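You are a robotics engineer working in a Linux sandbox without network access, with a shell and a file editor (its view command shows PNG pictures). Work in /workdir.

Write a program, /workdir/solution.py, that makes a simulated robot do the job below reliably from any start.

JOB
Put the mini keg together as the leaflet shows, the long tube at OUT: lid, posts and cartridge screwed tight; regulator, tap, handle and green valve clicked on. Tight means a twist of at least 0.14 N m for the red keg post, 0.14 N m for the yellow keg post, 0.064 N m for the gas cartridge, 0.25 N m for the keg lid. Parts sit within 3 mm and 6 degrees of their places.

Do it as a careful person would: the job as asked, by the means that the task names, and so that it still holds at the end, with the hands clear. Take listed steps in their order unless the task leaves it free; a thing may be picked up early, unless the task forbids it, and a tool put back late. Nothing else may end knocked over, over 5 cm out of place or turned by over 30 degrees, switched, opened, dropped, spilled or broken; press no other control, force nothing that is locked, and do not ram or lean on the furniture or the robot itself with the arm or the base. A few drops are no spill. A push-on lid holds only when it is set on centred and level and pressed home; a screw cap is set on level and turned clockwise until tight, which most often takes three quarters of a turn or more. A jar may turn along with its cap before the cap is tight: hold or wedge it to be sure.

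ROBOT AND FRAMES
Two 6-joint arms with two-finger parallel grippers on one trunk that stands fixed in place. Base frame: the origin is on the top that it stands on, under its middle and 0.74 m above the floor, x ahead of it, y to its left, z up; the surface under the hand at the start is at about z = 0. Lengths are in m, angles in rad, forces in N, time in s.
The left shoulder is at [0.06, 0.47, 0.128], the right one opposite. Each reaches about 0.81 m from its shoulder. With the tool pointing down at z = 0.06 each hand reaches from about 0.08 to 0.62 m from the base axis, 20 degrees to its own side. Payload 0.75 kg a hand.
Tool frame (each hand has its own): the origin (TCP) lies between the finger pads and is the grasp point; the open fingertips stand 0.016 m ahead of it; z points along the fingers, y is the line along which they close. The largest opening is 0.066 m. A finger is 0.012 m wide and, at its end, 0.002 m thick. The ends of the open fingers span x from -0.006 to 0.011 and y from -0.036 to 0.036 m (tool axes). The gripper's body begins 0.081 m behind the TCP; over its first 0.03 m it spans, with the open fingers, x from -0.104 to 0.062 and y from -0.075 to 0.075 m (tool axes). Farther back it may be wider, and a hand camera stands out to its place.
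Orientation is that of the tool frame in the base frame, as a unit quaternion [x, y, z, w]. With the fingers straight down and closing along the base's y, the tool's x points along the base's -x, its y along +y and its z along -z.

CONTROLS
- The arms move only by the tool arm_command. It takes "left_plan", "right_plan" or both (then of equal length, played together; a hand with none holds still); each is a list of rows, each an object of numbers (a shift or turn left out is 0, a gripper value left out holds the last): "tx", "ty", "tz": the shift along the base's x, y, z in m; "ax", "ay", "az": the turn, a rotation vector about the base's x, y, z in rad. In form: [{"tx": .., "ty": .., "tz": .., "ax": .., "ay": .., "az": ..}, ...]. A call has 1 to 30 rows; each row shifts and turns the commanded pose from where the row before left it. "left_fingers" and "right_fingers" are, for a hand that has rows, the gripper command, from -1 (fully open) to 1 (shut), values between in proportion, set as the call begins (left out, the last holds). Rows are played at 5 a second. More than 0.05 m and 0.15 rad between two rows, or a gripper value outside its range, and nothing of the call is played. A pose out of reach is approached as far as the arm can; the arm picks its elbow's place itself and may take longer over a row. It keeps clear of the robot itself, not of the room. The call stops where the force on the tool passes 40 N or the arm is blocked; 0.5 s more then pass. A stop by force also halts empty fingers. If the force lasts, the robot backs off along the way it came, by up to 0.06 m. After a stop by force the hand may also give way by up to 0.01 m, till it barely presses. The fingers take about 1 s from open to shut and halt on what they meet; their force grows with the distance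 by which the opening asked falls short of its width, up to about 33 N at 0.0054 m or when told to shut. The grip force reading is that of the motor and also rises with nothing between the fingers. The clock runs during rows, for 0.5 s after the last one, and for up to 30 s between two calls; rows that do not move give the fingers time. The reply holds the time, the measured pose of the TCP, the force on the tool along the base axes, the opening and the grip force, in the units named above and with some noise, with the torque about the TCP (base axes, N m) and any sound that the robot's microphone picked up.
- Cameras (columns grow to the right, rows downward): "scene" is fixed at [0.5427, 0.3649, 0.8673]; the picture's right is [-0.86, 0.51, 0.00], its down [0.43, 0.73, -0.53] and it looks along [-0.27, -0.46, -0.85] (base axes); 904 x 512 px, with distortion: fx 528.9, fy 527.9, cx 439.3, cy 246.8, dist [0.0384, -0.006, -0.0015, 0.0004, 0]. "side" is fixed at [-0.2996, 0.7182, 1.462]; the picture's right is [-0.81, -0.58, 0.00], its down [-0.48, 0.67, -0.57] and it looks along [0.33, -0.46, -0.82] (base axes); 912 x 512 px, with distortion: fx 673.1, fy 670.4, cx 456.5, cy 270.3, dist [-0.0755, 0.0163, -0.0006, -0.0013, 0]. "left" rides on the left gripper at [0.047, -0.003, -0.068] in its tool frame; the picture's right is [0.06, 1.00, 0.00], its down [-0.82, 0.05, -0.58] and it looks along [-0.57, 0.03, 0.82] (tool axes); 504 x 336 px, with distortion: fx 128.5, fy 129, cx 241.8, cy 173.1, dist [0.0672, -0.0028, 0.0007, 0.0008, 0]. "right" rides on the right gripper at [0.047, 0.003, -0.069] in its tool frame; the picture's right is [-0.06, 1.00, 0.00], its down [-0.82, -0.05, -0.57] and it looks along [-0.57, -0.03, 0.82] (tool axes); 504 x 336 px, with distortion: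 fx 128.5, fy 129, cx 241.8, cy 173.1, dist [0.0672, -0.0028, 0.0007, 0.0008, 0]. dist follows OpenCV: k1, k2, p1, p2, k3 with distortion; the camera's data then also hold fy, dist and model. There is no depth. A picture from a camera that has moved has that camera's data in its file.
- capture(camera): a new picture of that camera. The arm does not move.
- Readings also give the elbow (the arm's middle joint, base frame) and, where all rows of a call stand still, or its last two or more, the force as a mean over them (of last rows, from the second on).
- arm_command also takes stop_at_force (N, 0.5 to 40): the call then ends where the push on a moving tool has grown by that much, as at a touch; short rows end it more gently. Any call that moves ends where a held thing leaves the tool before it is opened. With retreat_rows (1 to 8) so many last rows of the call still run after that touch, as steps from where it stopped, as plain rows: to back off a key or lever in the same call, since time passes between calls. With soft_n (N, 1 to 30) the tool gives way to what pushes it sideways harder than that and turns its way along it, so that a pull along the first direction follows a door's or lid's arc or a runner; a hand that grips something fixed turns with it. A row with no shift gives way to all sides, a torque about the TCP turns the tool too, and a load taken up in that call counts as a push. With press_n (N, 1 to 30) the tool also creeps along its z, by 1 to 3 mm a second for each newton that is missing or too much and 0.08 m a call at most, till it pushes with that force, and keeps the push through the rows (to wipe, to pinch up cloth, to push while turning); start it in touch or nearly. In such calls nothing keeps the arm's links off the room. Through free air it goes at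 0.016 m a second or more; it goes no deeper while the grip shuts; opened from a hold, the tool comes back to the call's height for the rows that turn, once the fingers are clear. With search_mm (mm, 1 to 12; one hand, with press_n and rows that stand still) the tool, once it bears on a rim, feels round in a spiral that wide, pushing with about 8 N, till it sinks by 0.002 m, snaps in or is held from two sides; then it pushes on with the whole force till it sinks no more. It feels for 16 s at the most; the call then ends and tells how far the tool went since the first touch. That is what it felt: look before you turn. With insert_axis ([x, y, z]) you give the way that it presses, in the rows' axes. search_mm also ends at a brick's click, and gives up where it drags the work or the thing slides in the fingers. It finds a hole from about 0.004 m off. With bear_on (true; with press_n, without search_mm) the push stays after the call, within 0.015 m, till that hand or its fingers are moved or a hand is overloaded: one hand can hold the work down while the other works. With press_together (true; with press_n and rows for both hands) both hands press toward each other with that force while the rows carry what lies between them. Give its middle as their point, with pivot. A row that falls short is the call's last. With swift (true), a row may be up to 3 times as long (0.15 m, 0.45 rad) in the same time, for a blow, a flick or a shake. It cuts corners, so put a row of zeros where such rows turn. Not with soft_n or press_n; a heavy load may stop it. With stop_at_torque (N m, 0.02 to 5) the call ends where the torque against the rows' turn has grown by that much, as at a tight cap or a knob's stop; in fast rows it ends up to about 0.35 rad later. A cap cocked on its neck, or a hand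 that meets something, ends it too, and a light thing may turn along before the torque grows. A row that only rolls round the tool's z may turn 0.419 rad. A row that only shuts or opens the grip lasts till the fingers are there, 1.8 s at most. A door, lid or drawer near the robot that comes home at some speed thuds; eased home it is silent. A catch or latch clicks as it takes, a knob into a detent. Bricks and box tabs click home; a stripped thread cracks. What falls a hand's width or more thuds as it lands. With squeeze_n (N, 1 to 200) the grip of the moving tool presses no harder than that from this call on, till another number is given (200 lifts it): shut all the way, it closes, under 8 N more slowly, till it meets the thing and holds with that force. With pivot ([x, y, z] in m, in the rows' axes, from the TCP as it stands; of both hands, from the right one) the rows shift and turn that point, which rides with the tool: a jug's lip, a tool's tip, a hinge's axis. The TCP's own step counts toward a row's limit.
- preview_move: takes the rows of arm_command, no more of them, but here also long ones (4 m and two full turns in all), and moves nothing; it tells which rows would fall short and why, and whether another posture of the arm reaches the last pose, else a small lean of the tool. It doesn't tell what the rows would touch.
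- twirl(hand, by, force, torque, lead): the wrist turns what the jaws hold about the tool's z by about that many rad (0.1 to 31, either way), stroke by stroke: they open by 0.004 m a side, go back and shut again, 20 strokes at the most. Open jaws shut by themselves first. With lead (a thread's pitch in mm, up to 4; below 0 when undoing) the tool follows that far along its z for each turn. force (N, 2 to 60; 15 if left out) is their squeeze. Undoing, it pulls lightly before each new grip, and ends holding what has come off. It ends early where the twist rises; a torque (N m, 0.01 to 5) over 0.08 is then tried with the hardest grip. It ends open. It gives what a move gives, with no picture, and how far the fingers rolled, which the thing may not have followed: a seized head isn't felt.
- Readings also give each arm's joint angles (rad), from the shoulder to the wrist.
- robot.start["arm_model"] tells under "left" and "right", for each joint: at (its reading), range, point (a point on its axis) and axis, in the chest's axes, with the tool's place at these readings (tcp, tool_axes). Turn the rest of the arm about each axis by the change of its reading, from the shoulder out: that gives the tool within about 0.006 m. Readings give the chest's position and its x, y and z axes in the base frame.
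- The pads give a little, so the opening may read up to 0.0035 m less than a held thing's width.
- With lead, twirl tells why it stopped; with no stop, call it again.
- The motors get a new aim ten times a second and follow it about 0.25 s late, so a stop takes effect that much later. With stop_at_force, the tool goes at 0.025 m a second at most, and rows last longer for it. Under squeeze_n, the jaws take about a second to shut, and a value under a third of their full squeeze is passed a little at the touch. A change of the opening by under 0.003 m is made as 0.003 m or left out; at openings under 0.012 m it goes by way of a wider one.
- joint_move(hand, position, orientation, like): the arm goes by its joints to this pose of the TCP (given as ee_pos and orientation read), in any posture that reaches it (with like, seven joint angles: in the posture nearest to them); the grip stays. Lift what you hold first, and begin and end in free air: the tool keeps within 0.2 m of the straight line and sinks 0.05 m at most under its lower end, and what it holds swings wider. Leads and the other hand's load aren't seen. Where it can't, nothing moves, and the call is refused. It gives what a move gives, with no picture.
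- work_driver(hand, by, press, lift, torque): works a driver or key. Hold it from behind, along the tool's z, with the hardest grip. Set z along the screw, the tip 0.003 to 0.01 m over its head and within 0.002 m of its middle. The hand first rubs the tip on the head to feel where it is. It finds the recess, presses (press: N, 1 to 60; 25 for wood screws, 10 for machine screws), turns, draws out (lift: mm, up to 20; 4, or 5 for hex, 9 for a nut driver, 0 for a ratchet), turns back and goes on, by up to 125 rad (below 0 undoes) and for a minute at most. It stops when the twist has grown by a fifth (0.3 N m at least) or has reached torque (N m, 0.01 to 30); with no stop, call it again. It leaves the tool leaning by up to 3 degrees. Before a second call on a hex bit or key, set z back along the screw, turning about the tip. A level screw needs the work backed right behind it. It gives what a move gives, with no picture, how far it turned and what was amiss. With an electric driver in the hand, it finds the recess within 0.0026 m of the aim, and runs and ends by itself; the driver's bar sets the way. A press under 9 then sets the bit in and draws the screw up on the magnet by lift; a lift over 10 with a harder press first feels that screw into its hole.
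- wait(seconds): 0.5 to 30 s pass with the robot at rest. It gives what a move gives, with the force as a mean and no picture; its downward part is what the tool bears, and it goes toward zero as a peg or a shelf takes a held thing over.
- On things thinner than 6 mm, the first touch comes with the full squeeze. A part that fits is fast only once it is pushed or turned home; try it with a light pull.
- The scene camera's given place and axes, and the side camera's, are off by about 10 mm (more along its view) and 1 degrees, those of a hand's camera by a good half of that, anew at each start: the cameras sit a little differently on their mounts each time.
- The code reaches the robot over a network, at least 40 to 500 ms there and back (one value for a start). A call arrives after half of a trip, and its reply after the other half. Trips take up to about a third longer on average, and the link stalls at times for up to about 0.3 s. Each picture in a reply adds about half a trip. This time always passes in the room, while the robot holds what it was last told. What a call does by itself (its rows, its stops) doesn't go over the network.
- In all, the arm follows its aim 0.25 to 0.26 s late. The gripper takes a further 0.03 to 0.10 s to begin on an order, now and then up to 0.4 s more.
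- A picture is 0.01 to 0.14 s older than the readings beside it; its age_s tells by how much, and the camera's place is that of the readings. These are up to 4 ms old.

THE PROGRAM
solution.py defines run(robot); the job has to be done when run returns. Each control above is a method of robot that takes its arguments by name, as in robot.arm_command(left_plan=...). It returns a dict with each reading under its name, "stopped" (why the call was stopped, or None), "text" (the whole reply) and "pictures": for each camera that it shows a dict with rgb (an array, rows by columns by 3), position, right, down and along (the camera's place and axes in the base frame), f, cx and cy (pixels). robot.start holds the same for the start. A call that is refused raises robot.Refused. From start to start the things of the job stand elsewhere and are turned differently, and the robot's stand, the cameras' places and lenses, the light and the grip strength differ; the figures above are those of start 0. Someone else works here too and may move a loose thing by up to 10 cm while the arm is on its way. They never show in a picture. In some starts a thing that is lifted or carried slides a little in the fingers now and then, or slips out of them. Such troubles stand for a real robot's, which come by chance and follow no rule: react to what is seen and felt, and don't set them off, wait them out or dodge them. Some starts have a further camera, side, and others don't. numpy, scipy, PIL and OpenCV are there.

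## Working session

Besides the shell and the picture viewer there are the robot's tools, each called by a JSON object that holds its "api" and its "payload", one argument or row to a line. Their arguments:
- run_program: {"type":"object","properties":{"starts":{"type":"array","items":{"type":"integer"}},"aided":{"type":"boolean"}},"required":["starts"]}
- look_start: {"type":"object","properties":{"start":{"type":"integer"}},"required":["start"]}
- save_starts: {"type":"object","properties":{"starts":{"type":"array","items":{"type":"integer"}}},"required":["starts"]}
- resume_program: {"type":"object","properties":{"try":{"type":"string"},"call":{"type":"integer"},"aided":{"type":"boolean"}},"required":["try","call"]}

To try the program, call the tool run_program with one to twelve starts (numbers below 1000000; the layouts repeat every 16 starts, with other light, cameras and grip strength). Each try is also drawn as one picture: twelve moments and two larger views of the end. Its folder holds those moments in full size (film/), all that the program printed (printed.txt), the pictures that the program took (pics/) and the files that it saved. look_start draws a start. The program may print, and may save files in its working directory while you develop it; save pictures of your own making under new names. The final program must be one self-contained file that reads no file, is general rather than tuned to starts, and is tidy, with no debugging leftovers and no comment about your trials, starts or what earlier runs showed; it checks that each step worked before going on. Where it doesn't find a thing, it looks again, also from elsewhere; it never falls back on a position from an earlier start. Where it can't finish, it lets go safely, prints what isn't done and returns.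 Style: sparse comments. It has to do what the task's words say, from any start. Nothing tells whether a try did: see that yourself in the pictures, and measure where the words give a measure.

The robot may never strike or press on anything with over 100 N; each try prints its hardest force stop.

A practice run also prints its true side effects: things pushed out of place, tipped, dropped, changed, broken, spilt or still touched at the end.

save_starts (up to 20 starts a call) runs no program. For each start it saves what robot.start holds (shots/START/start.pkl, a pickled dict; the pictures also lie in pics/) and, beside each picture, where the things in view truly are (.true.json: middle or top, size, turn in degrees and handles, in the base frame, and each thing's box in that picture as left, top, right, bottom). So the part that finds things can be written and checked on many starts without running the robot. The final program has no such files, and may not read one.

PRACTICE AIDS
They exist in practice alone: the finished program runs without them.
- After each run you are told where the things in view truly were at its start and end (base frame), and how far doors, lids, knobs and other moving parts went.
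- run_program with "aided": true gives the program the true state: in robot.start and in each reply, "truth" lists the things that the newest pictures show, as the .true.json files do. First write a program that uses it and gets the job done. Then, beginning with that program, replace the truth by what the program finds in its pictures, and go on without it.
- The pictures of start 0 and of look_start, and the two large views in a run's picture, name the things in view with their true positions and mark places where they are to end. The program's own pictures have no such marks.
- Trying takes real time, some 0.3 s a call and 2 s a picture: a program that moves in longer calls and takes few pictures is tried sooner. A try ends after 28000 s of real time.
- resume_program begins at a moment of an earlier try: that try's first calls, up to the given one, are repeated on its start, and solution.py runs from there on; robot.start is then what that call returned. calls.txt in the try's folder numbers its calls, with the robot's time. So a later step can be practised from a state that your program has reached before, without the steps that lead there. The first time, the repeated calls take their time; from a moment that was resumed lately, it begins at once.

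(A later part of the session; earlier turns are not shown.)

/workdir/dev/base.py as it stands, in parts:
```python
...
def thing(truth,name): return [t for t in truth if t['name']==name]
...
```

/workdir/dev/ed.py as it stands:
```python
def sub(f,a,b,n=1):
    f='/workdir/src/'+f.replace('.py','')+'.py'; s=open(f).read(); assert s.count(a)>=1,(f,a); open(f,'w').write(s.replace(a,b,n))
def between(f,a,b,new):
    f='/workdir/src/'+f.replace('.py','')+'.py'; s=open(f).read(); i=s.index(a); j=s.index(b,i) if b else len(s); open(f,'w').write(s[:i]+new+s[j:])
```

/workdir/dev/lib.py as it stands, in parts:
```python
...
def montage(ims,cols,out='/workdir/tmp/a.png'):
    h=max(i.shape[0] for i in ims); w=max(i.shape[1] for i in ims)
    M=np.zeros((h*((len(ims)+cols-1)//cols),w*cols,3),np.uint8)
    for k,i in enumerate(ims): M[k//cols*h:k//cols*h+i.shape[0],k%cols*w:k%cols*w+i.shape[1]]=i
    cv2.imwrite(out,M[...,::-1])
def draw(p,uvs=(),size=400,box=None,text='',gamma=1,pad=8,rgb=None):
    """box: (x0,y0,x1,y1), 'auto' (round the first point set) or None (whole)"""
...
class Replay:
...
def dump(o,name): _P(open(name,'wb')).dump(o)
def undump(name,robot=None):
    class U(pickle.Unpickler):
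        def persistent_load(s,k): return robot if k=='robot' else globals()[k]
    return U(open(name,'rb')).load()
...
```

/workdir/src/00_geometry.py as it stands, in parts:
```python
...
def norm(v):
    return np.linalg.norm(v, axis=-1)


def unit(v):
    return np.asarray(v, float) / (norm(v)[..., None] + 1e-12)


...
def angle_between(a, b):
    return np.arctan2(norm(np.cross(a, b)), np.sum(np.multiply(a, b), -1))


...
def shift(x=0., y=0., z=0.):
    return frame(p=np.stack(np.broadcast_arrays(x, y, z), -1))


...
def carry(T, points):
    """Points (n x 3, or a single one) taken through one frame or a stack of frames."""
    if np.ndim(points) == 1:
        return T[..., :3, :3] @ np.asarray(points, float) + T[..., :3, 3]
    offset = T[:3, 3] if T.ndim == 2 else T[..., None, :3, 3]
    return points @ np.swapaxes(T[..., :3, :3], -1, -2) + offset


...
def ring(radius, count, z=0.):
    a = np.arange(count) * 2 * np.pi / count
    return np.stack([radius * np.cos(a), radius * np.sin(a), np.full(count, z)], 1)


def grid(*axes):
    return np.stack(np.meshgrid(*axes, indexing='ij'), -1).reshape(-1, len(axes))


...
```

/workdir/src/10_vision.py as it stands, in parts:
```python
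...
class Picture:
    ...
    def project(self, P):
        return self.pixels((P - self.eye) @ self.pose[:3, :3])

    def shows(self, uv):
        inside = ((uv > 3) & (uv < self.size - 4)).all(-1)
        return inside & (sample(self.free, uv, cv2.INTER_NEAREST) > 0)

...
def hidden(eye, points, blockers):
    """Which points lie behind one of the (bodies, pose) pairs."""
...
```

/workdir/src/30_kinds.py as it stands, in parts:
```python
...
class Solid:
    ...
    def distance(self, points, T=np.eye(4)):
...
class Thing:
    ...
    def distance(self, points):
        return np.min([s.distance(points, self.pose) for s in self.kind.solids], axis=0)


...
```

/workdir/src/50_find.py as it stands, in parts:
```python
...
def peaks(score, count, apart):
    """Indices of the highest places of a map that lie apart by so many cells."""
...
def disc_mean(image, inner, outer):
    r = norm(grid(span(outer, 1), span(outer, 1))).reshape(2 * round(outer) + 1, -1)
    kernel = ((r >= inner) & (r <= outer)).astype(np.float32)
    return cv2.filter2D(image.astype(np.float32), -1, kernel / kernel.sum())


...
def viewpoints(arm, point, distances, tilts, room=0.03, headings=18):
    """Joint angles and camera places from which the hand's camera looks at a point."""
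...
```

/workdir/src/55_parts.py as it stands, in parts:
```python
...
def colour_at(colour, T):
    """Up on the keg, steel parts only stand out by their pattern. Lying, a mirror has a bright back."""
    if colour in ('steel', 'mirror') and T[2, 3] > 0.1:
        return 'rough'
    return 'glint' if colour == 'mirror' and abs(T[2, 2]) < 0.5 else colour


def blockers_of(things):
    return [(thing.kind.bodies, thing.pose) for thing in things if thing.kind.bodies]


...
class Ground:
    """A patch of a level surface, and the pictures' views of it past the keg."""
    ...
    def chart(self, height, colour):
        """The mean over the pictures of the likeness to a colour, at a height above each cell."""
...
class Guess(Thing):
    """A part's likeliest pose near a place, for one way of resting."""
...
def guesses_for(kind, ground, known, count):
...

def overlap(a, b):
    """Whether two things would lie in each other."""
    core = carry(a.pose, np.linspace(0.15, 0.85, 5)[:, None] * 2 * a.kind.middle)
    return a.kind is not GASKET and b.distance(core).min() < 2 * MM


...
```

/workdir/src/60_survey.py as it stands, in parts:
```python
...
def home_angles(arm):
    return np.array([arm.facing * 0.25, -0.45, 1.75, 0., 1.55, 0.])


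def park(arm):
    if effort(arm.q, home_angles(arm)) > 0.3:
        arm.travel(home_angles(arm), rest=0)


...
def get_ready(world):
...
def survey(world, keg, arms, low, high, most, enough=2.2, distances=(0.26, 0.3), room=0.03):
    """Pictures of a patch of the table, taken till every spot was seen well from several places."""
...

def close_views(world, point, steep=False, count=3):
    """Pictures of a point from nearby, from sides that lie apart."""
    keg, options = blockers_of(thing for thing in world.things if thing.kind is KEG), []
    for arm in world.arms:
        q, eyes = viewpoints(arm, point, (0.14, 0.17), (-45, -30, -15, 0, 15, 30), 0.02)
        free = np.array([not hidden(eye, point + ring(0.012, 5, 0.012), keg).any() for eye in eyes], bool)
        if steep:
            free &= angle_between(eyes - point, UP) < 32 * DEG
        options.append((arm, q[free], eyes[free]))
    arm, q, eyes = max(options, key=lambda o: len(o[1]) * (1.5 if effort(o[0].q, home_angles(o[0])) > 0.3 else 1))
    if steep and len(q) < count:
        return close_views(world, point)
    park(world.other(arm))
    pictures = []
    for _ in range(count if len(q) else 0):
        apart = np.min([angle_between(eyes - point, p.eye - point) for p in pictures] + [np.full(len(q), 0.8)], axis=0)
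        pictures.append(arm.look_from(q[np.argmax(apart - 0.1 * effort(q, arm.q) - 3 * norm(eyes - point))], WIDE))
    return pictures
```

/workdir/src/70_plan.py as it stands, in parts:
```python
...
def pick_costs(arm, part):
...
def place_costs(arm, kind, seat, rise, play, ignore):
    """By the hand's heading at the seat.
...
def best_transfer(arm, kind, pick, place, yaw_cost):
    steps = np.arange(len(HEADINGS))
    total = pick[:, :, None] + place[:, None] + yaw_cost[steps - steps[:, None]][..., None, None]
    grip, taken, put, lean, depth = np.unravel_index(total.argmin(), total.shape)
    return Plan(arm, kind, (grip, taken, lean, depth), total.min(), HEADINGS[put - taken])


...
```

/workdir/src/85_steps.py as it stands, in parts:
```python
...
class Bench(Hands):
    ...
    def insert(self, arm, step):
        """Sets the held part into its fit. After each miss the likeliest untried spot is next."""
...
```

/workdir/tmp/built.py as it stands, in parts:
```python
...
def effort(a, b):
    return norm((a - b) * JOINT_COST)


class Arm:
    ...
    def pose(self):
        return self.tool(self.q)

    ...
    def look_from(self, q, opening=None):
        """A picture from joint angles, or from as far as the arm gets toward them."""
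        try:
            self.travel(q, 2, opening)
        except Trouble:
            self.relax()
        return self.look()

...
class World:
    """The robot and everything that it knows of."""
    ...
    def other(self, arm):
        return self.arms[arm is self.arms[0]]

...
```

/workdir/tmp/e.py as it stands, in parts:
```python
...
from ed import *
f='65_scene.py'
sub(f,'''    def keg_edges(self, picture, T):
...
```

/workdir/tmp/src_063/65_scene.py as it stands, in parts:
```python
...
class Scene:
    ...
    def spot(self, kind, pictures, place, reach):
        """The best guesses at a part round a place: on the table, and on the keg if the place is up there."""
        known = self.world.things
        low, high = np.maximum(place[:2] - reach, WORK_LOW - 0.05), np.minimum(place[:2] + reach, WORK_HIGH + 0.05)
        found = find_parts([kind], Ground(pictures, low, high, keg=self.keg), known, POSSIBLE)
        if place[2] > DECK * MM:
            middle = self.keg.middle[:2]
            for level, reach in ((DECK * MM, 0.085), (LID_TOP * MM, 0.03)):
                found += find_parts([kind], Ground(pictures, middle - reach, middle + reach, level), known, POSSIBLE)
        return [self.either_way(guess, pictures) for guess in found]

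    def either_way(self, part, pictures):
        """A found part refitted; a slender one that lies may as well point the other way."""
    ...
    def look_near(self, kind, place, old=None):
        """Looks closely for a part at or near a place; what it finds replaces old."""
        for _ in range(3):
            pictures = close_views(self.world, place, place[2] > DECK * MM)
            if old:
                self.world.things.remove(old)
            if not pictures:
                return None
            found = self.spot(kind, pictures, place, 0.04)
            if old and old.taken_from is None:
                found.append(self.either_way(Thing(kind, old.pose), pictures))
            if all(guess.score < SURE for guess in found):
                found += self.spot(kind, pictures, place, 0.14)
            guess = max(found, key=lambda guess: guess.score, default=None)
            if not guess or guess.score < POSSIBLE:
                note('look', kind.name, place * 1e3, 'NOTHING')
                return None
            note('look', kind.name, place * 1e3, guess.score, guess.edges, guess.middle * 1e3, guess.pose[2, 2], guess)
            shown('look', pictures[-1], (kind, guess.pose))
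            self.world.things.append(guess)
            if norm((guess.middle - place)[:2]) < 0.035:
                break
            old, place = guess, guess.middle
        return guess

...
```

```bash
cd /workdir; grep -n "look\|SEARCH\|block\|TROUBLE\|SAVED" runs/064_start94/log.txt | cut -c1-170 | head -80
```

```text
3:  94 block tube block [np.float64(1.53), np.float64(1.43), np.float64(0.79), np.float64(0.78), np.float64(0.68), np.float64(0.66), np.float64(0.64), np.float64(0.63), n
4:  94 block cartridge block [np.float64(1.61), np.float64(1.61), np.float64(0.89), np.float64(0.88), np.float64(0.62), np.float64(0.62)]
5:  94 block valve block [np.float64(1.5), np.float64(1.5)]
6: 100 look lid [418.5 -411.3 6.8] 0.76 0.58 [417.3 -411.4 7.8] 1.00 err [0, -1, 1] tilt 0
7: 106 look tap [214.9 -407.1 15.0] 0.51 0.41 [214.9 -407.2 14.5] -0.14 err [-12, -12, 4] tilt 98
8: 112 look yellow post [198.4 -254.6 13.7] 0.71 0.64 [198.4 -255.0 13.9] -0.00 err [1, -1, 1] tilt 90
9: 118 look gasket [389.0 -244.3 4.2] 0.75 0.76 [388.6 -244.9 3.7] 1.00 err [2, -1, 1] tilt 0
10: 124 look handle [227.0 -163.1 11.9] 0.64 0.54 [226.7 -163.7 12.7] 0.05 err [2, -1, 2] tilt 87
11: 130 look green valve [220.9 -36.8 10.5] 0.72 0.57 [222.9 -36.8 10.8] -0.00 err [2, -1, 2] tilt 90
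12: 137 look regulator [163.3 -17.6 17.1] 0.55 0.55 [164.4 -17.7 15.5] -0.15 err [-2, -2, 1] tilt 99
13: 144 look red post [298.6 69.3 14.7] 0.71 0.61 [298.2 67.6 13.7] 0.00 err [1, -2, 1] tilt 90
14: 151 look cartridge [308.4 133.6 10.8] 0.72 0.62 [309.0 133.1 9.8] -0.00 err [1, -2, 1] tilt 90
15: 157 look short tube [385.3 186.5 19.4] 0.72 0.60 [385.7 186.3 18.3] 1.00 err [1, -2, 0] tilt 0
16: 164 look long tube [418.4 197.7 57.3] 0.69 0.72 [418.4 198.0 57.8] 1.00 err [0, -1, 1] tilt 0
17: 170 look poppet [301.5 251.9 13.3] 0.64 0.65 [301.0 252.8 13.1] 1.00 err [0, -1, 0] tilt 0
18: 170 SEARCH poppet
19: 171 SAVED 0 t 444.00
43: 210 SAVED 1 t 512.90
83: 314 SAVED 2 t 708.10
110: 370 SAVED 3 t 824.90
134: 414 SAVED 4 t 901.40
162: 466 SAVED 5 t 983.50
191: 535 SAVED 6 t 1080.40
192: 535 SEARCH poppet
193: 579 look poppet [526.6 -179.7 12.1] 0.65 0.57 [483.9 -77.7 15.3] 1.00 err [2, -2, 2] tilt 0
194: 585 look poppet [360.3 -67.0 124.0] 0.34 0.34 [327.1 -24.1 123.3] 1.00 err [-36, -18, -9] tilt 0
195: 591 look poppet [327.1 -24.1 123.3] 0.40 0.30 [346.9 -118.0 127.8] 1.00 err [-16, -112, -4] tilt 0
196: 597 look poppet [346.9 -118.0 127.8] 0.33 0.29 [351.6 -123.7 125.6] 1.00 err [-11, -118, -6] tilt 0
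202: 607 TROUBLE the fingers missed the poppet
209: 625 look poppet [354.0 -125.2 123.5] 0.45 0.53 [355.5 -123.9 116.5] 1.00 err [-7, -118, -15] tilt 0
211: 625 TROUBLE no way to take the poppet
218: 641 look poppet [355.5 -123.9 116.5] 0.48 0.63 [355.4 -123.9 115.7] 1.00 err [-8, -118, -16] tilt 0
220: 641 TROUBLE no way to take the poppet
227: 657 look poppet [355.4 -123.9 115.7] 0.45 0.63 [355.6 -123.7 115.2] 1.00 err [-7, -118, -17] tilt 0
228: 657 SEARCH poppet
229: 701 look poppet [543.2 61.8 12.5] 0.55 0.44 [482.4 -75.4 14.7] 1.00 err [0, 1, 2] tilt 0
230: 708 look poppet [360.4 -66.4 124.0] 0.46 0.33 [463.8 -11.2 12.9] 1.00 err [-18, 65, 0] tilt 0
231: 716 look poppet [463.8 -11.2 12.9] 0.63 0.55 [482.9 -77.1 13.9] 1.00 err [1, -1, 1] tilt 0
237: 723 TROUBLE the poppet was not found
239: 727 SEARCH poppet
240: 770 look poppet [359.9 -65.0 124.0] NOTHING
246: 776 TROUBLE the poppet was not found
248: 780 SEARCH poppet
249: 822 look poppet [360.2 -66.6 124.0] 0.37 0.29 [457.2 69.0 13.7] 1.00 err [-25, 145, 1] tilt 0
250: 830 look poppet [457.2 69.0 13.7] 0.53 0.46 [482.4 -78.1 13.8] 1.00 err [0, -2, 1] tilt 0
256: 837 TROUBLE the poppet was not found
258: 841 SEARCH poppet
259: 883 look poppet [242.0 -393.5 13.4] NOTHING
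260: 889 look poppet [360.3 -66.6 124.0] NOTHING
266: 895 TROUBLE the poppet was not found
```

View /workdir/runs/064_start94/film.png

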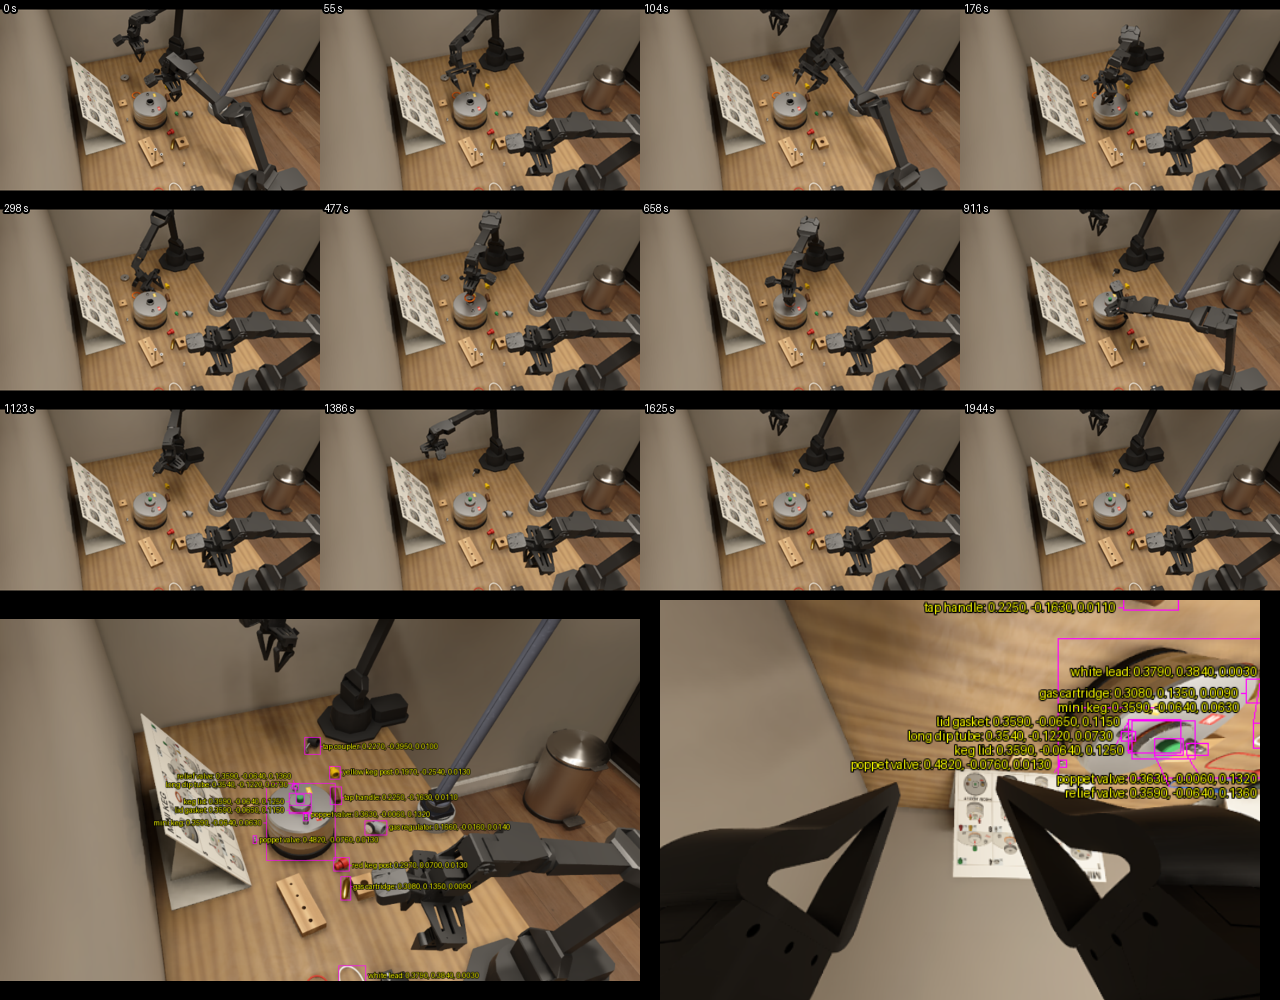

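```bash
cd /workdir; cat tmp/p4.py; sed -n 120,175p dev/lib.py
```

```text
import sys; sys.path.insert(0,'/workdir/dev')
from lib import *
import lib; lib.note=lambda *a:None
from multiprocessing import Pool
def one(f):
    S=undump(f); B=S['B']; w=B.world; pics=S.get('pics') or S['pictures']
    w.things=[t for t in w.things if (not isinstance(t.kind,Part) or t in getattr(B,'seated',[])) and not len(t.kind.holes) and t.kind is not OTHER_KIT]
    w.things+=find_other_kit(pics); ground=Ground(pics,WORK_LOW,WORK_HIGH,keg=B.keg)
    for kind in BLOCKS: w.things += find_block(kind, ground, w.things)
    G=find_parts(PARTS, ground, w.things, 0.2); out=f[-11:-4]+' B%d'%sum(len(t.kind.holes)>0 for t in w.things)
    truth=S['truth'] if 'sv_' in f else [dict(name=n,centre=c) for n,c in (('short dip tube',(.296,.219,.005)),('long dip tube',(.196,.157,.005)),('poppet valve',(.187,.203,.005)),('poppet valve',(.465,.015,.013)))]
    for kind in dict.fromkeys(PARTS):
        ts=[t for t in truth if NAMES.get(t['name']) is kind]; gs=[g for g in G if g.kind is kind]
        if not ts: continue
        out+=' '+kind.name[:3]
        for g in gs:
            e=min(norm(g.middle-t['centre']) for t in ts)*1e3; out+=f' {g.score*100:.0f}'+('' if e<(9 if kind in(TAP,REGULATOR) else 5)+(kind is TAP)*14 else f'[{e:.0f}]')
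        out+=' MISS'*(PARTS.count(kind)-len(gs))
    return out
with Pool(2) as p: print('\n'.join(p.map(one,sorted(glob.glob('tmp/sv_*.pkl'))+glob.glob('runs/054*/cases/*survey.pkl'))))
        robot=ROBOT[0]=Tape(robot)
        try: f(robot)
        except Exception as e:
            import traceback; note(traceback.format_exc()[-900:]); print('EXC',repr(e)[:150])
    return run
def resumed(robot,path):
    S=undump(path,robot); w=S['w']; w.reading=robot.start; w.robot=robot; w.tried=[]; robot.n=S['n']; return S
def said(w): return [l for l in w.reading['text'].split('\n') if not l.startswith(('left','right','clock','chest'))]
def true_pose(p):
    t=truth_of(p.kind,p.middle); return frame(p=np.r_[np.array(t['centre'])[:2]-p.middle[:2],0])@p.pose
def best_plan(w,keg,p,seat,lift=0,rise=0.02,arms=None):
    low=carry(p.pose,p.kind.skin)[:,2].min(); p.pose=shift(z=-low+(.004 if any(len(t.kind.holes) and t.distance(p.pose[:3,3]+UP*.005)<0 for t in w.things) else 0))@p.pose
    yc=np.where(HEADINGS==0,0,0 if p.kind.round else 3.)
    plan=min([Plan(a,pick_costs(a,p),place_costs(a,p.kind,keg.pose@seat@shift(z=lift),rise,[p]),p.kind,yc) for a in arms or w.arms],key=lambda p:p.cost)
    note('====',p.kind.name,plan.arm.side,'cost',plan.cost,'lean',plan.lean/DEG,'depth',plan.depth*1e3,'at',plan.point*1e3,'yaw',plan.yaw/DEG,'low',low*1e3)
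    assert np.isfinite(plan.cost); return plan
def fetch(B,p,plan,seat,height):
    arm=plan.arm; park(B.world.other(arm))
    for k in range(4):
        try:
            B.pick(p,plan); return B.hover(plan,seat,height)
        except Stopped as e:
            assert 'left the tool' in str(e)
            note('LOST'); arm.load=None; arm.set_fingers(plan.opening); arm.look(); say_truth(p.kind,p.middle); p.pose=true_pose(p)
def rel(B,arm,seat):
    D=inverse(B.keg.pose@seat)@arm.pose@arm.grip; return np.r_[D[:3,3]*1e3,rotvec(bend(UP,D[:3,2]))[:2]/DEG]
def get_plan(B,p,seat,lift=0,rise=0.02):
    w=B.world; keg=B.keg; yc=np.where(HEADINGS==0,0,0 if p.kind.round else 3.)
    places={a:place_costs(a,p.kind,keg.pose@seat@shift(z=lift),rise,[p]) for a in w.arms}
    for k in range(2):
        picks={a:pick_costs(a,p) for a in w.arms}
        plan=cheapest(best_transfer(a,p.kind,picks[a],places[a],yc) for a in w.arms)
        note('====',p.kind.name,plan.arm.side,'cost',plan.cost,'lean',plan.lean/DEG,'depth',plan.depth*1e3,'at',plan.point*1e3,'yaw',plan.yaw/DEG)
        if plan.cost<7 or k: break
        cost,first,M=way_round(w,p,picks,places,yc); note('relay',cost,first.cost,first.arm.side,first.lean/DEG,M[:3,3]*1e3)
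        if cost+2>plan.cost: break
        arm=first.arm; park(w.other(arm)); B.pick(p,first)
        goal=M@inverse(arm.grip); arm.travel(arm.solve(shift(z=.025)@goal),1); arm.slide(goal,step=.005,rest=2)
        p.pose=arm.pose@arm.grip; arm.set_fingers(first.opening); arm.load=None; arm.slide(arm.pose@shift(z=-BACK_OFF),rest=2)
    assert np.isfinite(plan.cost); return plan
Kind.holes=np.zeros((0,3)); Kind.holds=()
def upgrade(B):
    B.__class__=Bench
    for a in B.world.arms: a.plan=None
    return B
def off(arm,home): 
    D=inverse(home@arm.grip)@arm.pose@arm.grip; return np.r_[home[:3,:3]@arm.grip[:3,:3]@D[:3,3]*1e3,rotvec(bend(UP,D[:3,2]))[:2]/DEG]
Picture.hands=[]; Picture.loads=[]
def wrap(angle): return (angle + np.pi) % (2 * np.pi) - np.pi
def _rays(self, uv):
    Q = np.ones(np.shape(uv)[:-1] + (3,)); Q[..., :2] = (uv - self.centre) / self.focal
    for _ in range(20): Q[..., :2] += 0.7 * (uv - self.pixels(Q)) / self.focal
    return unit(Q @ self.pose[:3, :3].T)
def _on_level(self, uv, z):
    d = self.rays(uv); return self.eye + d * ((z - self.eye[2]) / np.minimum(d[..., 2], -1e-3))[..., None]
Picture.rays=_rays; Picture.on_level=_on_level
```

```bash
cd /workdir; cat > tmp/q1.py <<'E'
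import sys; sys.path.insert(0,'/workdir/dev')
from lib import *
import lib; lib.note=lambda *a:print(*a)
S=undump('runs/064_start94/state6.pkl'); B=S['B']; w=B.world
print([ (t.kind.name,(t.pose[:3,3]*1e3).round()) for t in w.things if t.kind.name in('leaflet','keg')])
point=np.array([.483,-.077,.013])
keg=blockers_of([B.keg])
for d,room in(((.14,.17),.02),((.14,.17),.01),((.2,),.02),((.23,),.02),((.27,),.02)):
    for arm in w.arms:
        q,eyes=viewpoints(arm,point,d,(-45,-30,-15,0,15,30),room)
        free = np.array([not hidden(eye, point + ring(0.012, 5, 0.012), keg).any() for eye in eyes], bool)
        print(d,room,arm.side,len(q),free.sum())
p=Thing(POPPET,shift(.483,-.077,0)); w.things.append(p)
step=STEPS[6]; kind=POPPET
seat = B.keg.pose @ step.seat @ shift(z=step.lift)
places = {arm: place_costs(arm, kind, seat, step.clear - step.lift + 0.016, step.play, [p]) for arm in w.arms}
picks = {arm: pick_costs(arm, p) for arm in w.arms}
for arm in w.arms:
    pl=best_transfer(arm,kind,picks[arm],places[arm],HEADINGS*0); print(arm.side,picks[arm].min(),np.isfinite(picks[arm]).sum(),pl.cost,pl.lean/DEG)
E
python tmp/q1.py; sed -n 1,5p runs/064_start94/log.txt | cut -c1-150
```

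```text
[('keg', array([360., -67.,  -0.])), ('leaflet', array([ 529., -156.,    8.]))]
(0.14, 0.17) 0.02 right 0 0
(0.14, 0.17) 0.02 left 0 0
(0.14, 0.17) 0.01 right 10 10
(0.14, 0.17) 0.01 left 1 1
(0.2,) 0.02 right 4 4
(0.2,) 0.02 left 1 1
(0.23,) 0.02 right 14 14
(0.23,) 0.02 left 4 4
(0.27,) 0.02 right 26 22
(0.27,) 0.02 left 8 8
right 1.7491739447040076 33 2.6334900244820796 -29.999999999999996
left inf 0 inf -172.5
  29 right calib 1.28 2.64 11 0.59
  54 left calib 1.99 2.98 22 0.54
  94 block tube block [np.float64(1.53), np.float64(1.43), np.float64(0.79), np.float64(0.78), np.float64(0.68), np.float64(0.66), np.float64(0.64), n
  94 block cartridge block [np.float64(1.61), np.float64(1.61), np.float64(0.89), np.float64(0.88), np.float64(0.62), np.float64(0.62)]
  94 block valve block [np.float64(1.5), np.float64(1.5)]
```

```bash
cd /workdir; cat > tmp/q2.py <<'E'
import sys; sys.path.insert(0,'/workdir/dev')
from lib import *
import lib; lib.note=lambda *a:None; lib.shown=lambda *a:None
R=Replay('runs/064_start94'); w=World(R); keg,unk=get_ready(w)
pics=survey(w,keg,w.arms,WORK_LOW,WORK_HIGH,10); print(R.n,len(pics))
class B0: pass
dump(dict(w=w,keg=keg,pics=pics),'tmp/q2.pkl')
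P=np.array([.482,-.076,.013]); ims=[]
for p in pics:
    uv=p.project(P); h=hidden(p.eye,P[None],blockers_of([keg]))[0]
    print(p.arm.side,(p.eye*1e3).round(),uv.round(),p.shows(uv[None])[0],h,norm(p.eye-P).round(2),unit(p.eye-P)[2].round(2))
    if p.shows(uv[None])[0] and not h: ims.append(draw(p,[uv[None]+[0,12]],300,np.r_[uv-30,uv+30]))
montage(ims,4)
E
python tmp/q2.py
```

```text
94 17
right [ 220. -424.  291.] [322. 212.] False False 0.52 0.54
right [ 357. -381.  300.] [112. 189.] False False 0.44 0.66
right [ 435. -306.  300.] [129. 120.] True False 0.37 0.77
right [ 435. -214.  300.] [175. 117.] True False 0.32 0.89
right [188. -47. 300.] [385. -26.] False True 0.41 0.7
right [ 105. -139.  299.] [ 408. -198.] False True 0.48 0.6
right [ 435. -123.  300.] [220. 115.] True False 0.3 0.97
right [ 372. -463.  299.] [189. 275.] True False 0.49 0.58
right [ 232. -388.  300.] [330. 265.] False False 0.49 0.58
right [436. -31. 301.] [266. 112.] True False 0.29 0.98
left [232. 252. 299.] [ 47. 182.] False False 0.5 0.57
left [233. 234. 299.] [154. 264.] False False 0.49 0.58
left [372. 269. 298.] [ 214. -221.] False False 0.46 0.62
left [290. 268. 299.] [ 134. -262.] False False 0.49 0.59
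left [148. 160. 299.] [ 89. 228.] False True 0.5 0.57
left [357. 226. 299.] [373. 189.] False False 0.43 0.66
left [373. 218. 299.] [293. 246.] True False 0.42 0.67
```

View /workdir/tmp/a.png

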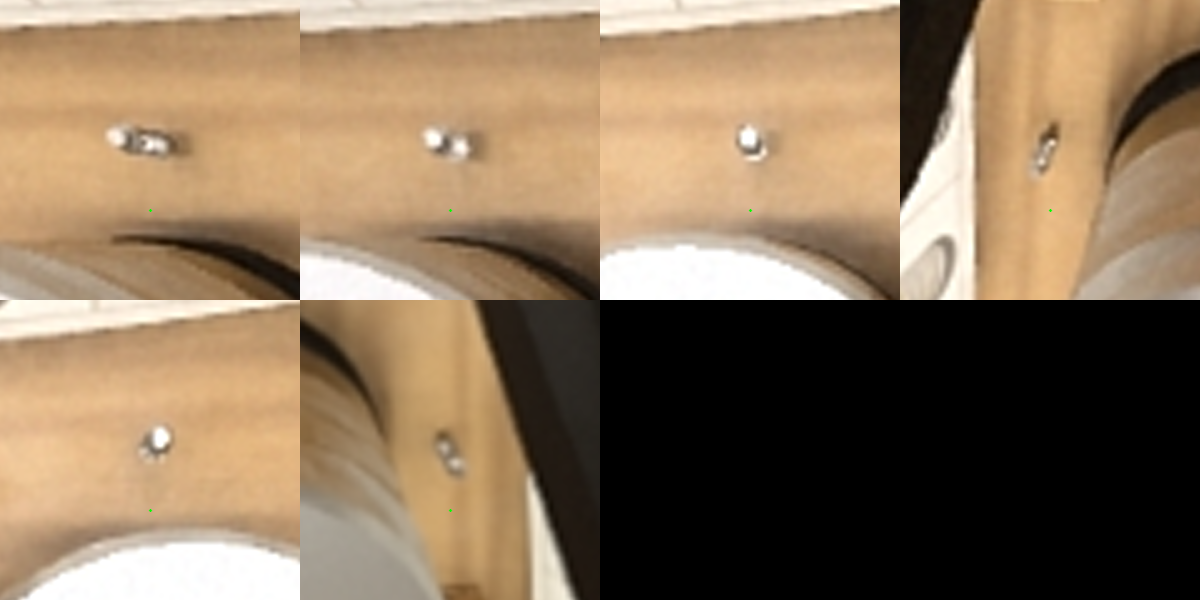

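```bash
cd /workdir; cat > tmp/q3.py <<'E'
import sys; sys.path.insert(0,'/workdir/dev')
from lib import *
import lib; lib.note=lambda *a:None; lib.shown=lambda *a:None
S=undump('tmp/q2.pkl'); w=S['w']; keg=S['keg']; pics=S['pics']
things=undump('runs/064_start94/state0.pkl')['B'].world.things
ground=Ground(pics,WORK_LOW,WORK_HIGH,keg=keg)
for g in sorted(guesses_for(POPPET,ground,things,7),key=lambda g:-g.score): print((g.middle*1e3).round(),round(g.score,2),g.pose[2,2].round(1))
P=np.array([.482,-.076,0]); g=Guess(POPPET,POPPET.rests[0],P,pics,blockers_of(things)); print(g.score,g.middle)
for rest in POPPET.rests:
    coats = [(colour_at(colour, rest), points) for colour, points, _ in POPPET.coats]
    colour, points = max((coat for coat in coats if coat[0] != 'mirror'), key=lambda coat: len(coat[1]))
    Q=carry(rest,points); h=round(np.percentile(Q[:, 2], 75) / 0.004) * 0.004; print(colour,h)
    if rest[2,2]>.9: ch=ground.chart(h,colour); r=norm(Q[:,:2])/CELL; sc=disc_mean(ch,0,np.percentile(r,70))-disc_mean(ch,r.max()+1,r.max()+4)
i,j=int((P[0]-ground.xs[0])/CELL),int((P[1]-ground.ys[0])/CELL); print(ch[i-3:i+4,j-3:j+4].round(2)); print(sc[i-3:i+4,j-3:j+4].max())
cells=grid(ground.xs, ground.ys, [0.008]).reshape(len(ground.xs), -1, 3); free=np.min([t.distance(cells) for t in things], axis=0) > 0
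print([( (np.array([ground.xs[i],ground.ys[j]])*1e3).round().tolist(),(sc*free)[i,j].round(2)) for i,j in peaks(sc*free,14,6)])
im=np.hstack([np.clip(ch*255,0,255),np.clip(sc*free*600,0,255)]).astype(np.uint8); cv2.imwrite('tmp/a.png',cv2.resize(im,None,fx=2,fy=2))
E
python tmp/q3.py
```

```text
[484. -77.  15.] 0.69 1.0
[386. 185.  13.] 0.45 1.0
[ 236. -395.   13.] 0.45 1.0
[ 221. -413.   14.] 0.38 1.0
[524. 313.   5.] 0.38 -0.0
[ 531. -198.   12.] 0.35 1.0
[512. 309.  13.] 0.34 1.0
[486. -70.   5.] 0.32 -0.0
[ 243. -379.    5.] 0.32 -0.0
[532.  48.   6.] 0.29 -0.0
[143.  -9.  13.] 0.29 1.0
[528. -56.  12.] 0.29 1.0
[40. 23.  5.] 0.15 0.0
[302. 252.   5.] 0.11 0.0
[161.   1.  13.] 0.0 1.0
[ 219. -419.    5.] 0.0 0.0
[386. 176.   5.] 0.0 0.0
[ 221. -402.    5.] 0.0 0.0
0.6829907833215622 [ 0.4839 -0.0773  0.0151]
steel 0.024
steel 0.008
[[0.03 0.05 0.07 0.07 0.06 0.06 0.05]
 [0.08 0.15 0.18 0.18 0.14 0.12 0.09]
 [0.3  0.43 0.46 0.46 0.39 0.29 0.17]
 [0.47 0.58 0.58 0.65 0.6  0.48 0.25]
 [0.48 0.65 0.86 0.83 0.87 0.59 0.21]
 [0.43 0.62 0.86 0.87 0.87 0.58 0.15]
 [0.17 0.33 0.72 0.86 0.76 0.34 0.03]]
0.6520951
[([483.0, -78.0], np.float32(0.65)), ([388.0, 182.0], np.float32(0.59)), ([510.0, 307.0], np.float32(0.49)), ([235.0, -398.0], np.float32(0.44)), ([223.0, -415.0], np.float32(0.41)), ([148.0, -13.0], np.float32(0.38)), ([165.0, 5.0], np.float32(0.38)), ([530.0, -195.0], np.float32(0.28)), ([525.0, -58.0], np.float32(0.28)), ([528.0, -118.0], np.float32(0.28)), ([300.0, 247.0], np.float32(0.28)), ([525.0, -75.0], np.float32(0.28)), ([528.0, -135.0], np.float32(0.27)), ([528.0, -100.0], np.float32(0.27))]
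```

View /workdir/tmp/a.png

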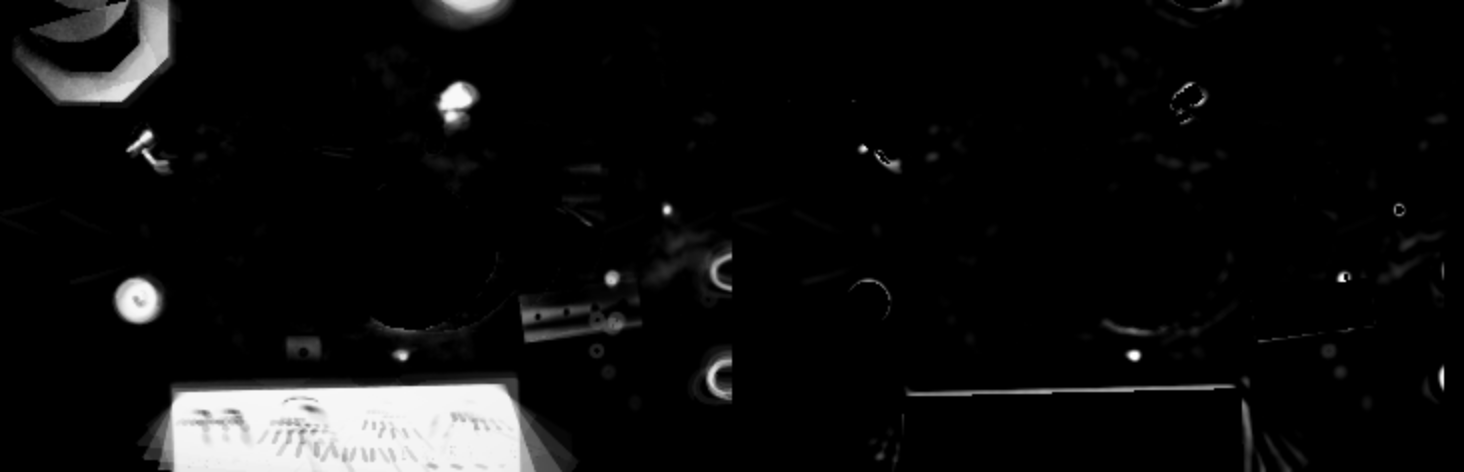

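```bash
cd /workdir; python - <<'E'
import sys; sys.path.insert(0,'dev')
from ed import *
between('60_survey.py','def close_views(',None,'''def close_views(world, point, steep=False, count=3):
    """Pictures of a point from as near as there is room, from sides that lie apart."""
    keg = blockers_of(thing for thing in world.things if thing.kind is KEG)
    for distances in ((0.14, 0.17), (0.14, 0.17, 0.2, 0.23), (0.17, 0.2, 0.23, 0.27, 0.32)):
        options = []
        for arm in world.arms:
            q, eyes = viewpoints(arm, point, distances, (-45, -30, -15, 0, 15, 30), 0.02)
            free = np.array([not hidden(eye, point + ring(0.012, 5, 0.012), keg).any() for eye in eyes], bool)
            if steep:
                free &= angle_between(eyes - point, UP) < 32 * DEG
            options.append((len(q[free]) * (1.5 if effort(arm.q, home_angles(arm)) > 0.3 else 1), arm, q[free], eyes[free]))
        _, arm, q, eyes = max(options, key=lambda option: option[0])
        if len(q) >= count:
            break
        if steep:
            return close_views(world, point)
    park(world.other(arm))
    pictures = []
    for _ in range(count if len(q) else 0):
        apart = np.min([angle_between(eyes - point, p.eye - point) for p in pictures] + [np.full(len(q), 0.8)], axis=0)
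        pictures.append(arm.look_from(q[np.argmax(apart - 0.1 * effort(q, arm.q) - 3 * norm(eyes - point))], WIDE))
    return pictures
''')
sub('60_survey.py',"""            options.append((len(q[free]) * (1.5 if effort(arm.q, home_angles(arm)) > 0.3 else 1), arm, q[free], eyes[free]))
""","""            at_work = effort(arm.q, home_angles(arm)) > 0.3
            options.append((free.sum() * (1.5 if at_work else 1), arm, q[free], eyes[free]))
""")
sub('65_scene.py',"""            if old:
                self.world.things.remove(old)
            if not pictures:
                return None
""","""            if not pictures:
                return old
            if old:
                self.world.things.remove(old)
""")
sub('65_scene.py',"""        return [self.either_way(guess, pictures) for guess in found]
""","""        return [self.either_way(guess, pictures) for guess in found]
""")
sub('65_scene.py',"""            guess = max(found, key=lambda guess: guess.score, default=None)
""","""            found = [guess for guess in found if not overlap(guess, self.keg, 0)]
            guess = max(found, key=lambda guess: guess.score, default=None)
""")
sub('55_parts.py',"def overlap(a, b):","def overlap(a, b, gap=2 * MM):")
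sub('55_parts.py',"b.distance(core).min() < 2 * MM","b.distance(core).min() < gap")
E
awk '$1>=460 && $1<=640' runs/064_start101/log.txt | cut -c1-230 | head -70
```

```text
 460 keg 0.67 299 [-0.3 0.0 0.1 -3.7 -4.2 -1.8]
 460 keg 0.55 357 [-1.1 0.2 0.4 4.1 1.5 3.9]
 460 keg 0.67 259 [0.5 -0.3 0.3 -0.6 -4.1 -13.0]
 460 flange 0.84 0.46 [-1.2 -0.3 0.0]
 460 TRUTH short tube [-57.0 -0.0 108.0] yaw 142.00 tilt 0 keg [290.0 -89.0 63.0] -89.00 0 
 460 SAVED 4 t 882.40
 460 ==== long tube left cost 2.60 lean 45.00 depth 13.50 at [-0.0 0.0 84.0] yaw 315.00
 463 fit 0.71 0.71 [0.2 0.5 -0.4 1.5 1.3 0.0]
 465 fit 0.54 0.64 [-0.5 -0.5 0.4 0.5 1.1 -0.1]
 467 fit 0.54 0.62 [0.5 0.8 1.4 -0.6 0.7 1.2]
 473 shut 6.60 7.60 33.00
 475 load 1 0.71 [1.0 0.0 0.6 -8.7 8.2 9.5] slid 0.71 [0.4 0.1 1.3 -7.2 19.5 10.6] 6.60
 476 watch 7.35 [17.3 -97.9 83.8] 88.60
 479 keg 0.59 307 [1.0 0.1 -0.1 -1.1 -1.1 12.8]
 479 keg 0.63 77 [0.8 0.2 -0.5 6.1 -0.9 -8.5]
 479 load 2 0.69 [1.0 0.2 1.1 -4.9 18.0 7.3] slid 0.69 [0.9 0.3 1.2 -4.4 20.6 7.0] 6.50
 482 keg 0.59 307 [-0.9 -0.2 -0.1 -0.3 -1.6 9.1]
 482 keg 0.66 77 [0.4 -0.2 -0.2 5.9 -0.5 -10.8]
 482 load 2 0.65 [1.3 0.2 0.5 -4.8 12.5 6.4] slid 0.66 [1.9 0.2 -0.3 -5.3 3.3 5.6] 6.50
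 497 touch s1.1/0.1/0.5 0.9/0.5/0.4 0.8/1.0/0.4 0.7/1.6/0.4 0.6/2.2/0.4 -3.3/0.4/0.2 False
 498 try [0.0 0.0] from [0.5 -0.8 110.5] to [-0.1 0.3 91.8] mouth 104.00 [-2.0 5.0 -1.8] True
 500 keg 0.59 303 [-0.6 -0.1 -0.1 -0.9 -0.8 11.3]
 500 keg 0.64 117 [0.7 -0.2 0.4 1.5 1.5 -11.3]
 500 load 2 0.61 [0.5 0.3 0.5 -7.2 -11.4 6.3] slid 0.64 [-0.4 0.3 2.8 -3.5 51.0 11.4] 6.50
 500 IN seen [0.8 -2.0 91.8]
 501 SHORT [-0.1 -0.2 -4.7] 13.00
 501 sink 15.08 [-0.1 -0.2 -19.8] [-2.0 4.1 1.1]
 502 sink 30.17 [-0.4 0.0 -31.3] [2.1 -6.0 0.5]
 503 sink 45.25 [-0.6 0.3 -43.0] [-1.9 3.9 4.8]
 504 SHORT [-1.6 -2.1 15.5] 13.00
 504 TROUBLE something holds the hand up
 512 load 1 0.67 [1.1 0.1 -0.2 -4.9 9.9 5.4] slid 0.80 [1.8 0.1 -0.1 -2.4 33.8 4.9] 6.40
 515 HEARD thud
 518 keg 0.51 246 [-6.2 -2.3 -0.1 5.1 1.0 64.0]
 525 look long tube [167.8 228.1 54.2] 0.57 0.42 [165.8 274.4 1.9] 0.03 err [3, -12, -3] tilt 89
 531 look long tube [165.8 274.4 1.9] 0.57 0.41 [164.9 287.7 3.8] 0.03 err [2, 2, -1] tilt 89
 531 ==== long tube left cost 28.21 lean -75.00 depth 13.50 at [0.0 -0.0 105.0] yaw 45.00
 531 relay 6.23 1.26 left -105.00 [258.7 253.0 3.9]
 533 fit 0.59 0.39 [-0.6 -0.1 0.9 0.2 0.0 13.3]
 535 fit 0.57 0.37 [0.4 2.2 -1.1 -0.0 -0.0 -0.5]
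 537 fit 0.63 0.47 [0.0 -0.0 0.7 0.1 0.0 -8.7]
 542 shut 6.50 7.60 33.00
 544 load 1 0.35 [0.1 0.1 -0.4 -0.3 -2.2 1.3] slid 0.52 [-1.7 0.1 -2.5 -1.7 -3.4 5.1] 6.50
 546 load 1 0.42 [-1.6 0.1 -0.3 -3.3 5.3 12.3] slid 0.53 [-3.7 -0.1 3.2 -1.2 11.2 8.8] 6.50
 549 ==== long tube right cost 4.42 lean -52.50 depth 13.50 at [0.0 -0.0 84.0] yaw 225.00
 552 fit 0.46 0.61 [2.2 2.3 0.4 4.4 0.1 -5.1]
 554 fit 0.00 0.64 [-0.9 0.6 -0.4 0.9 0.0 18.3]
 556 fit 0.00 0.62 [-0.2 0.1 0.1 0.2 0.0 -0.7]
 562 shut 6.40 7.60 33.00
 564 load 1 0.61 [-1.0 0.0 -0.1 -6.1 -4.0 -8.8] slid 0.63 [-1.6 0.1 1.0 -3.4 -22.4 -8.5] 6.20
 565 watch 4.24 [-88.5 105.5 116.0] 61.63
 569 keg 0.61 195 [0.9 -0.7 0.5 0.4 2.0 16.7]
 569 keg 0.56 164 [-0.6 2.3 -1.9 -4.5 0.1 1.3]
 569 load 2 0.46 [-1.4 0.4 0.1 -1.9 -27.6 -5.3] slid 0.49 [-3.0 0.3 2.3 2.3 -93.6 -13.8] 6.20
 572 keg 0.61 190 [0.6 -2.1 0.8 0.9 1.1 1.2]
 572 keg 0.53 165 [-0.7 2.3 -1.9 -1.6 -3.6 -1.7]
 572 load 2 0.42 [-0.9 0.2 0.2 1.0 -7.3 1.6] slid 0.52 [-0.5 -0.0 -4.7 0.1 -76.8 2.9] 6.20
 585 touch s3.2/-2.2/1.6 s3.4/-3.1/0.4 3.4/-1.5/0.4 2.5/-0.6/0.4 2.1/0.7/0.3 1.5/1.7/0.3 1.4/3.7/0.3 True
 585 try [0.0 0.0] from [1.2 0.5 109.1] to [0.0 -0.3 105.4] mouth 104.00 [-1.2 -2.3 3.2] False
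 588 keg 0.60 199 [0.7 -2.3 0.4 2.5 1.9 0.6]
 588 keg 0.57 163 [-0.2 1.0 -0.6 3.0 -1.8 -2.8]
 588 load 2 0.59 [-0.6 0.1 -0.7 0.2 0.8 0.4] slid 0.61 [-1.7 0.1 0.8 2.0 -43.3 9.0] 6.50
 608 touch 3.1/2.0/0.7 s3.0/1.7/1.0 1.7/0.9/1.2 s1.7/0.5/1.2 s1.7/0.5/1.2 1.8/1.2/0.7 s1.8/1.2/0.7 s1.7/1.0/0.2 1.6/3.1/0.3 0.3/2.7/0.6 0.2/5.0/0.7 True
 608 try [0.0 0.2] from [0.3 -0.2 108.2] to [-0.6 0.4 104.2] mouth 104.00 [-1.4 -2.4 2.5] False
 615 keg 0.59 204 [0.1 -1.2 0.6 2.5 2.3 -1.7]
 615 keg 0.55 165 [0.3 0.6 -0.3 2.4 -1.2 3.0]
 615 load 2 0.60 [-1.5 0.1 0.3 -0.5 -33.6 -2.1] slid 0.65 [-3.1 0.1 2.7 0.6 -92.2 -2.8] 6.50
 634 touch 4.3/0.6/0.9 s3.5/0.0/0.9 2.9/1.3/0.9 s2.6/0.6/0.9 s2.5/0.8/0.9 1.9/1.9/1.0 s1.4/0.3/1.0 s0.5/-1.2/0.7 -0.6/-0.4/0.3 -1.1/0.8/0.7 -1.6/2.5/0.9 -1.8/4.4/1.0 True
 634 try [0.5 0.0] from [0.6 0.1 110.1] to [0.8 -0.9 102.2] mouth 104.00 [-1.2 -1.5 3.3] False
 637 keg 0.60 210 [-0.2 -0.5 0.6 1.9 3.4 -2.6]
```

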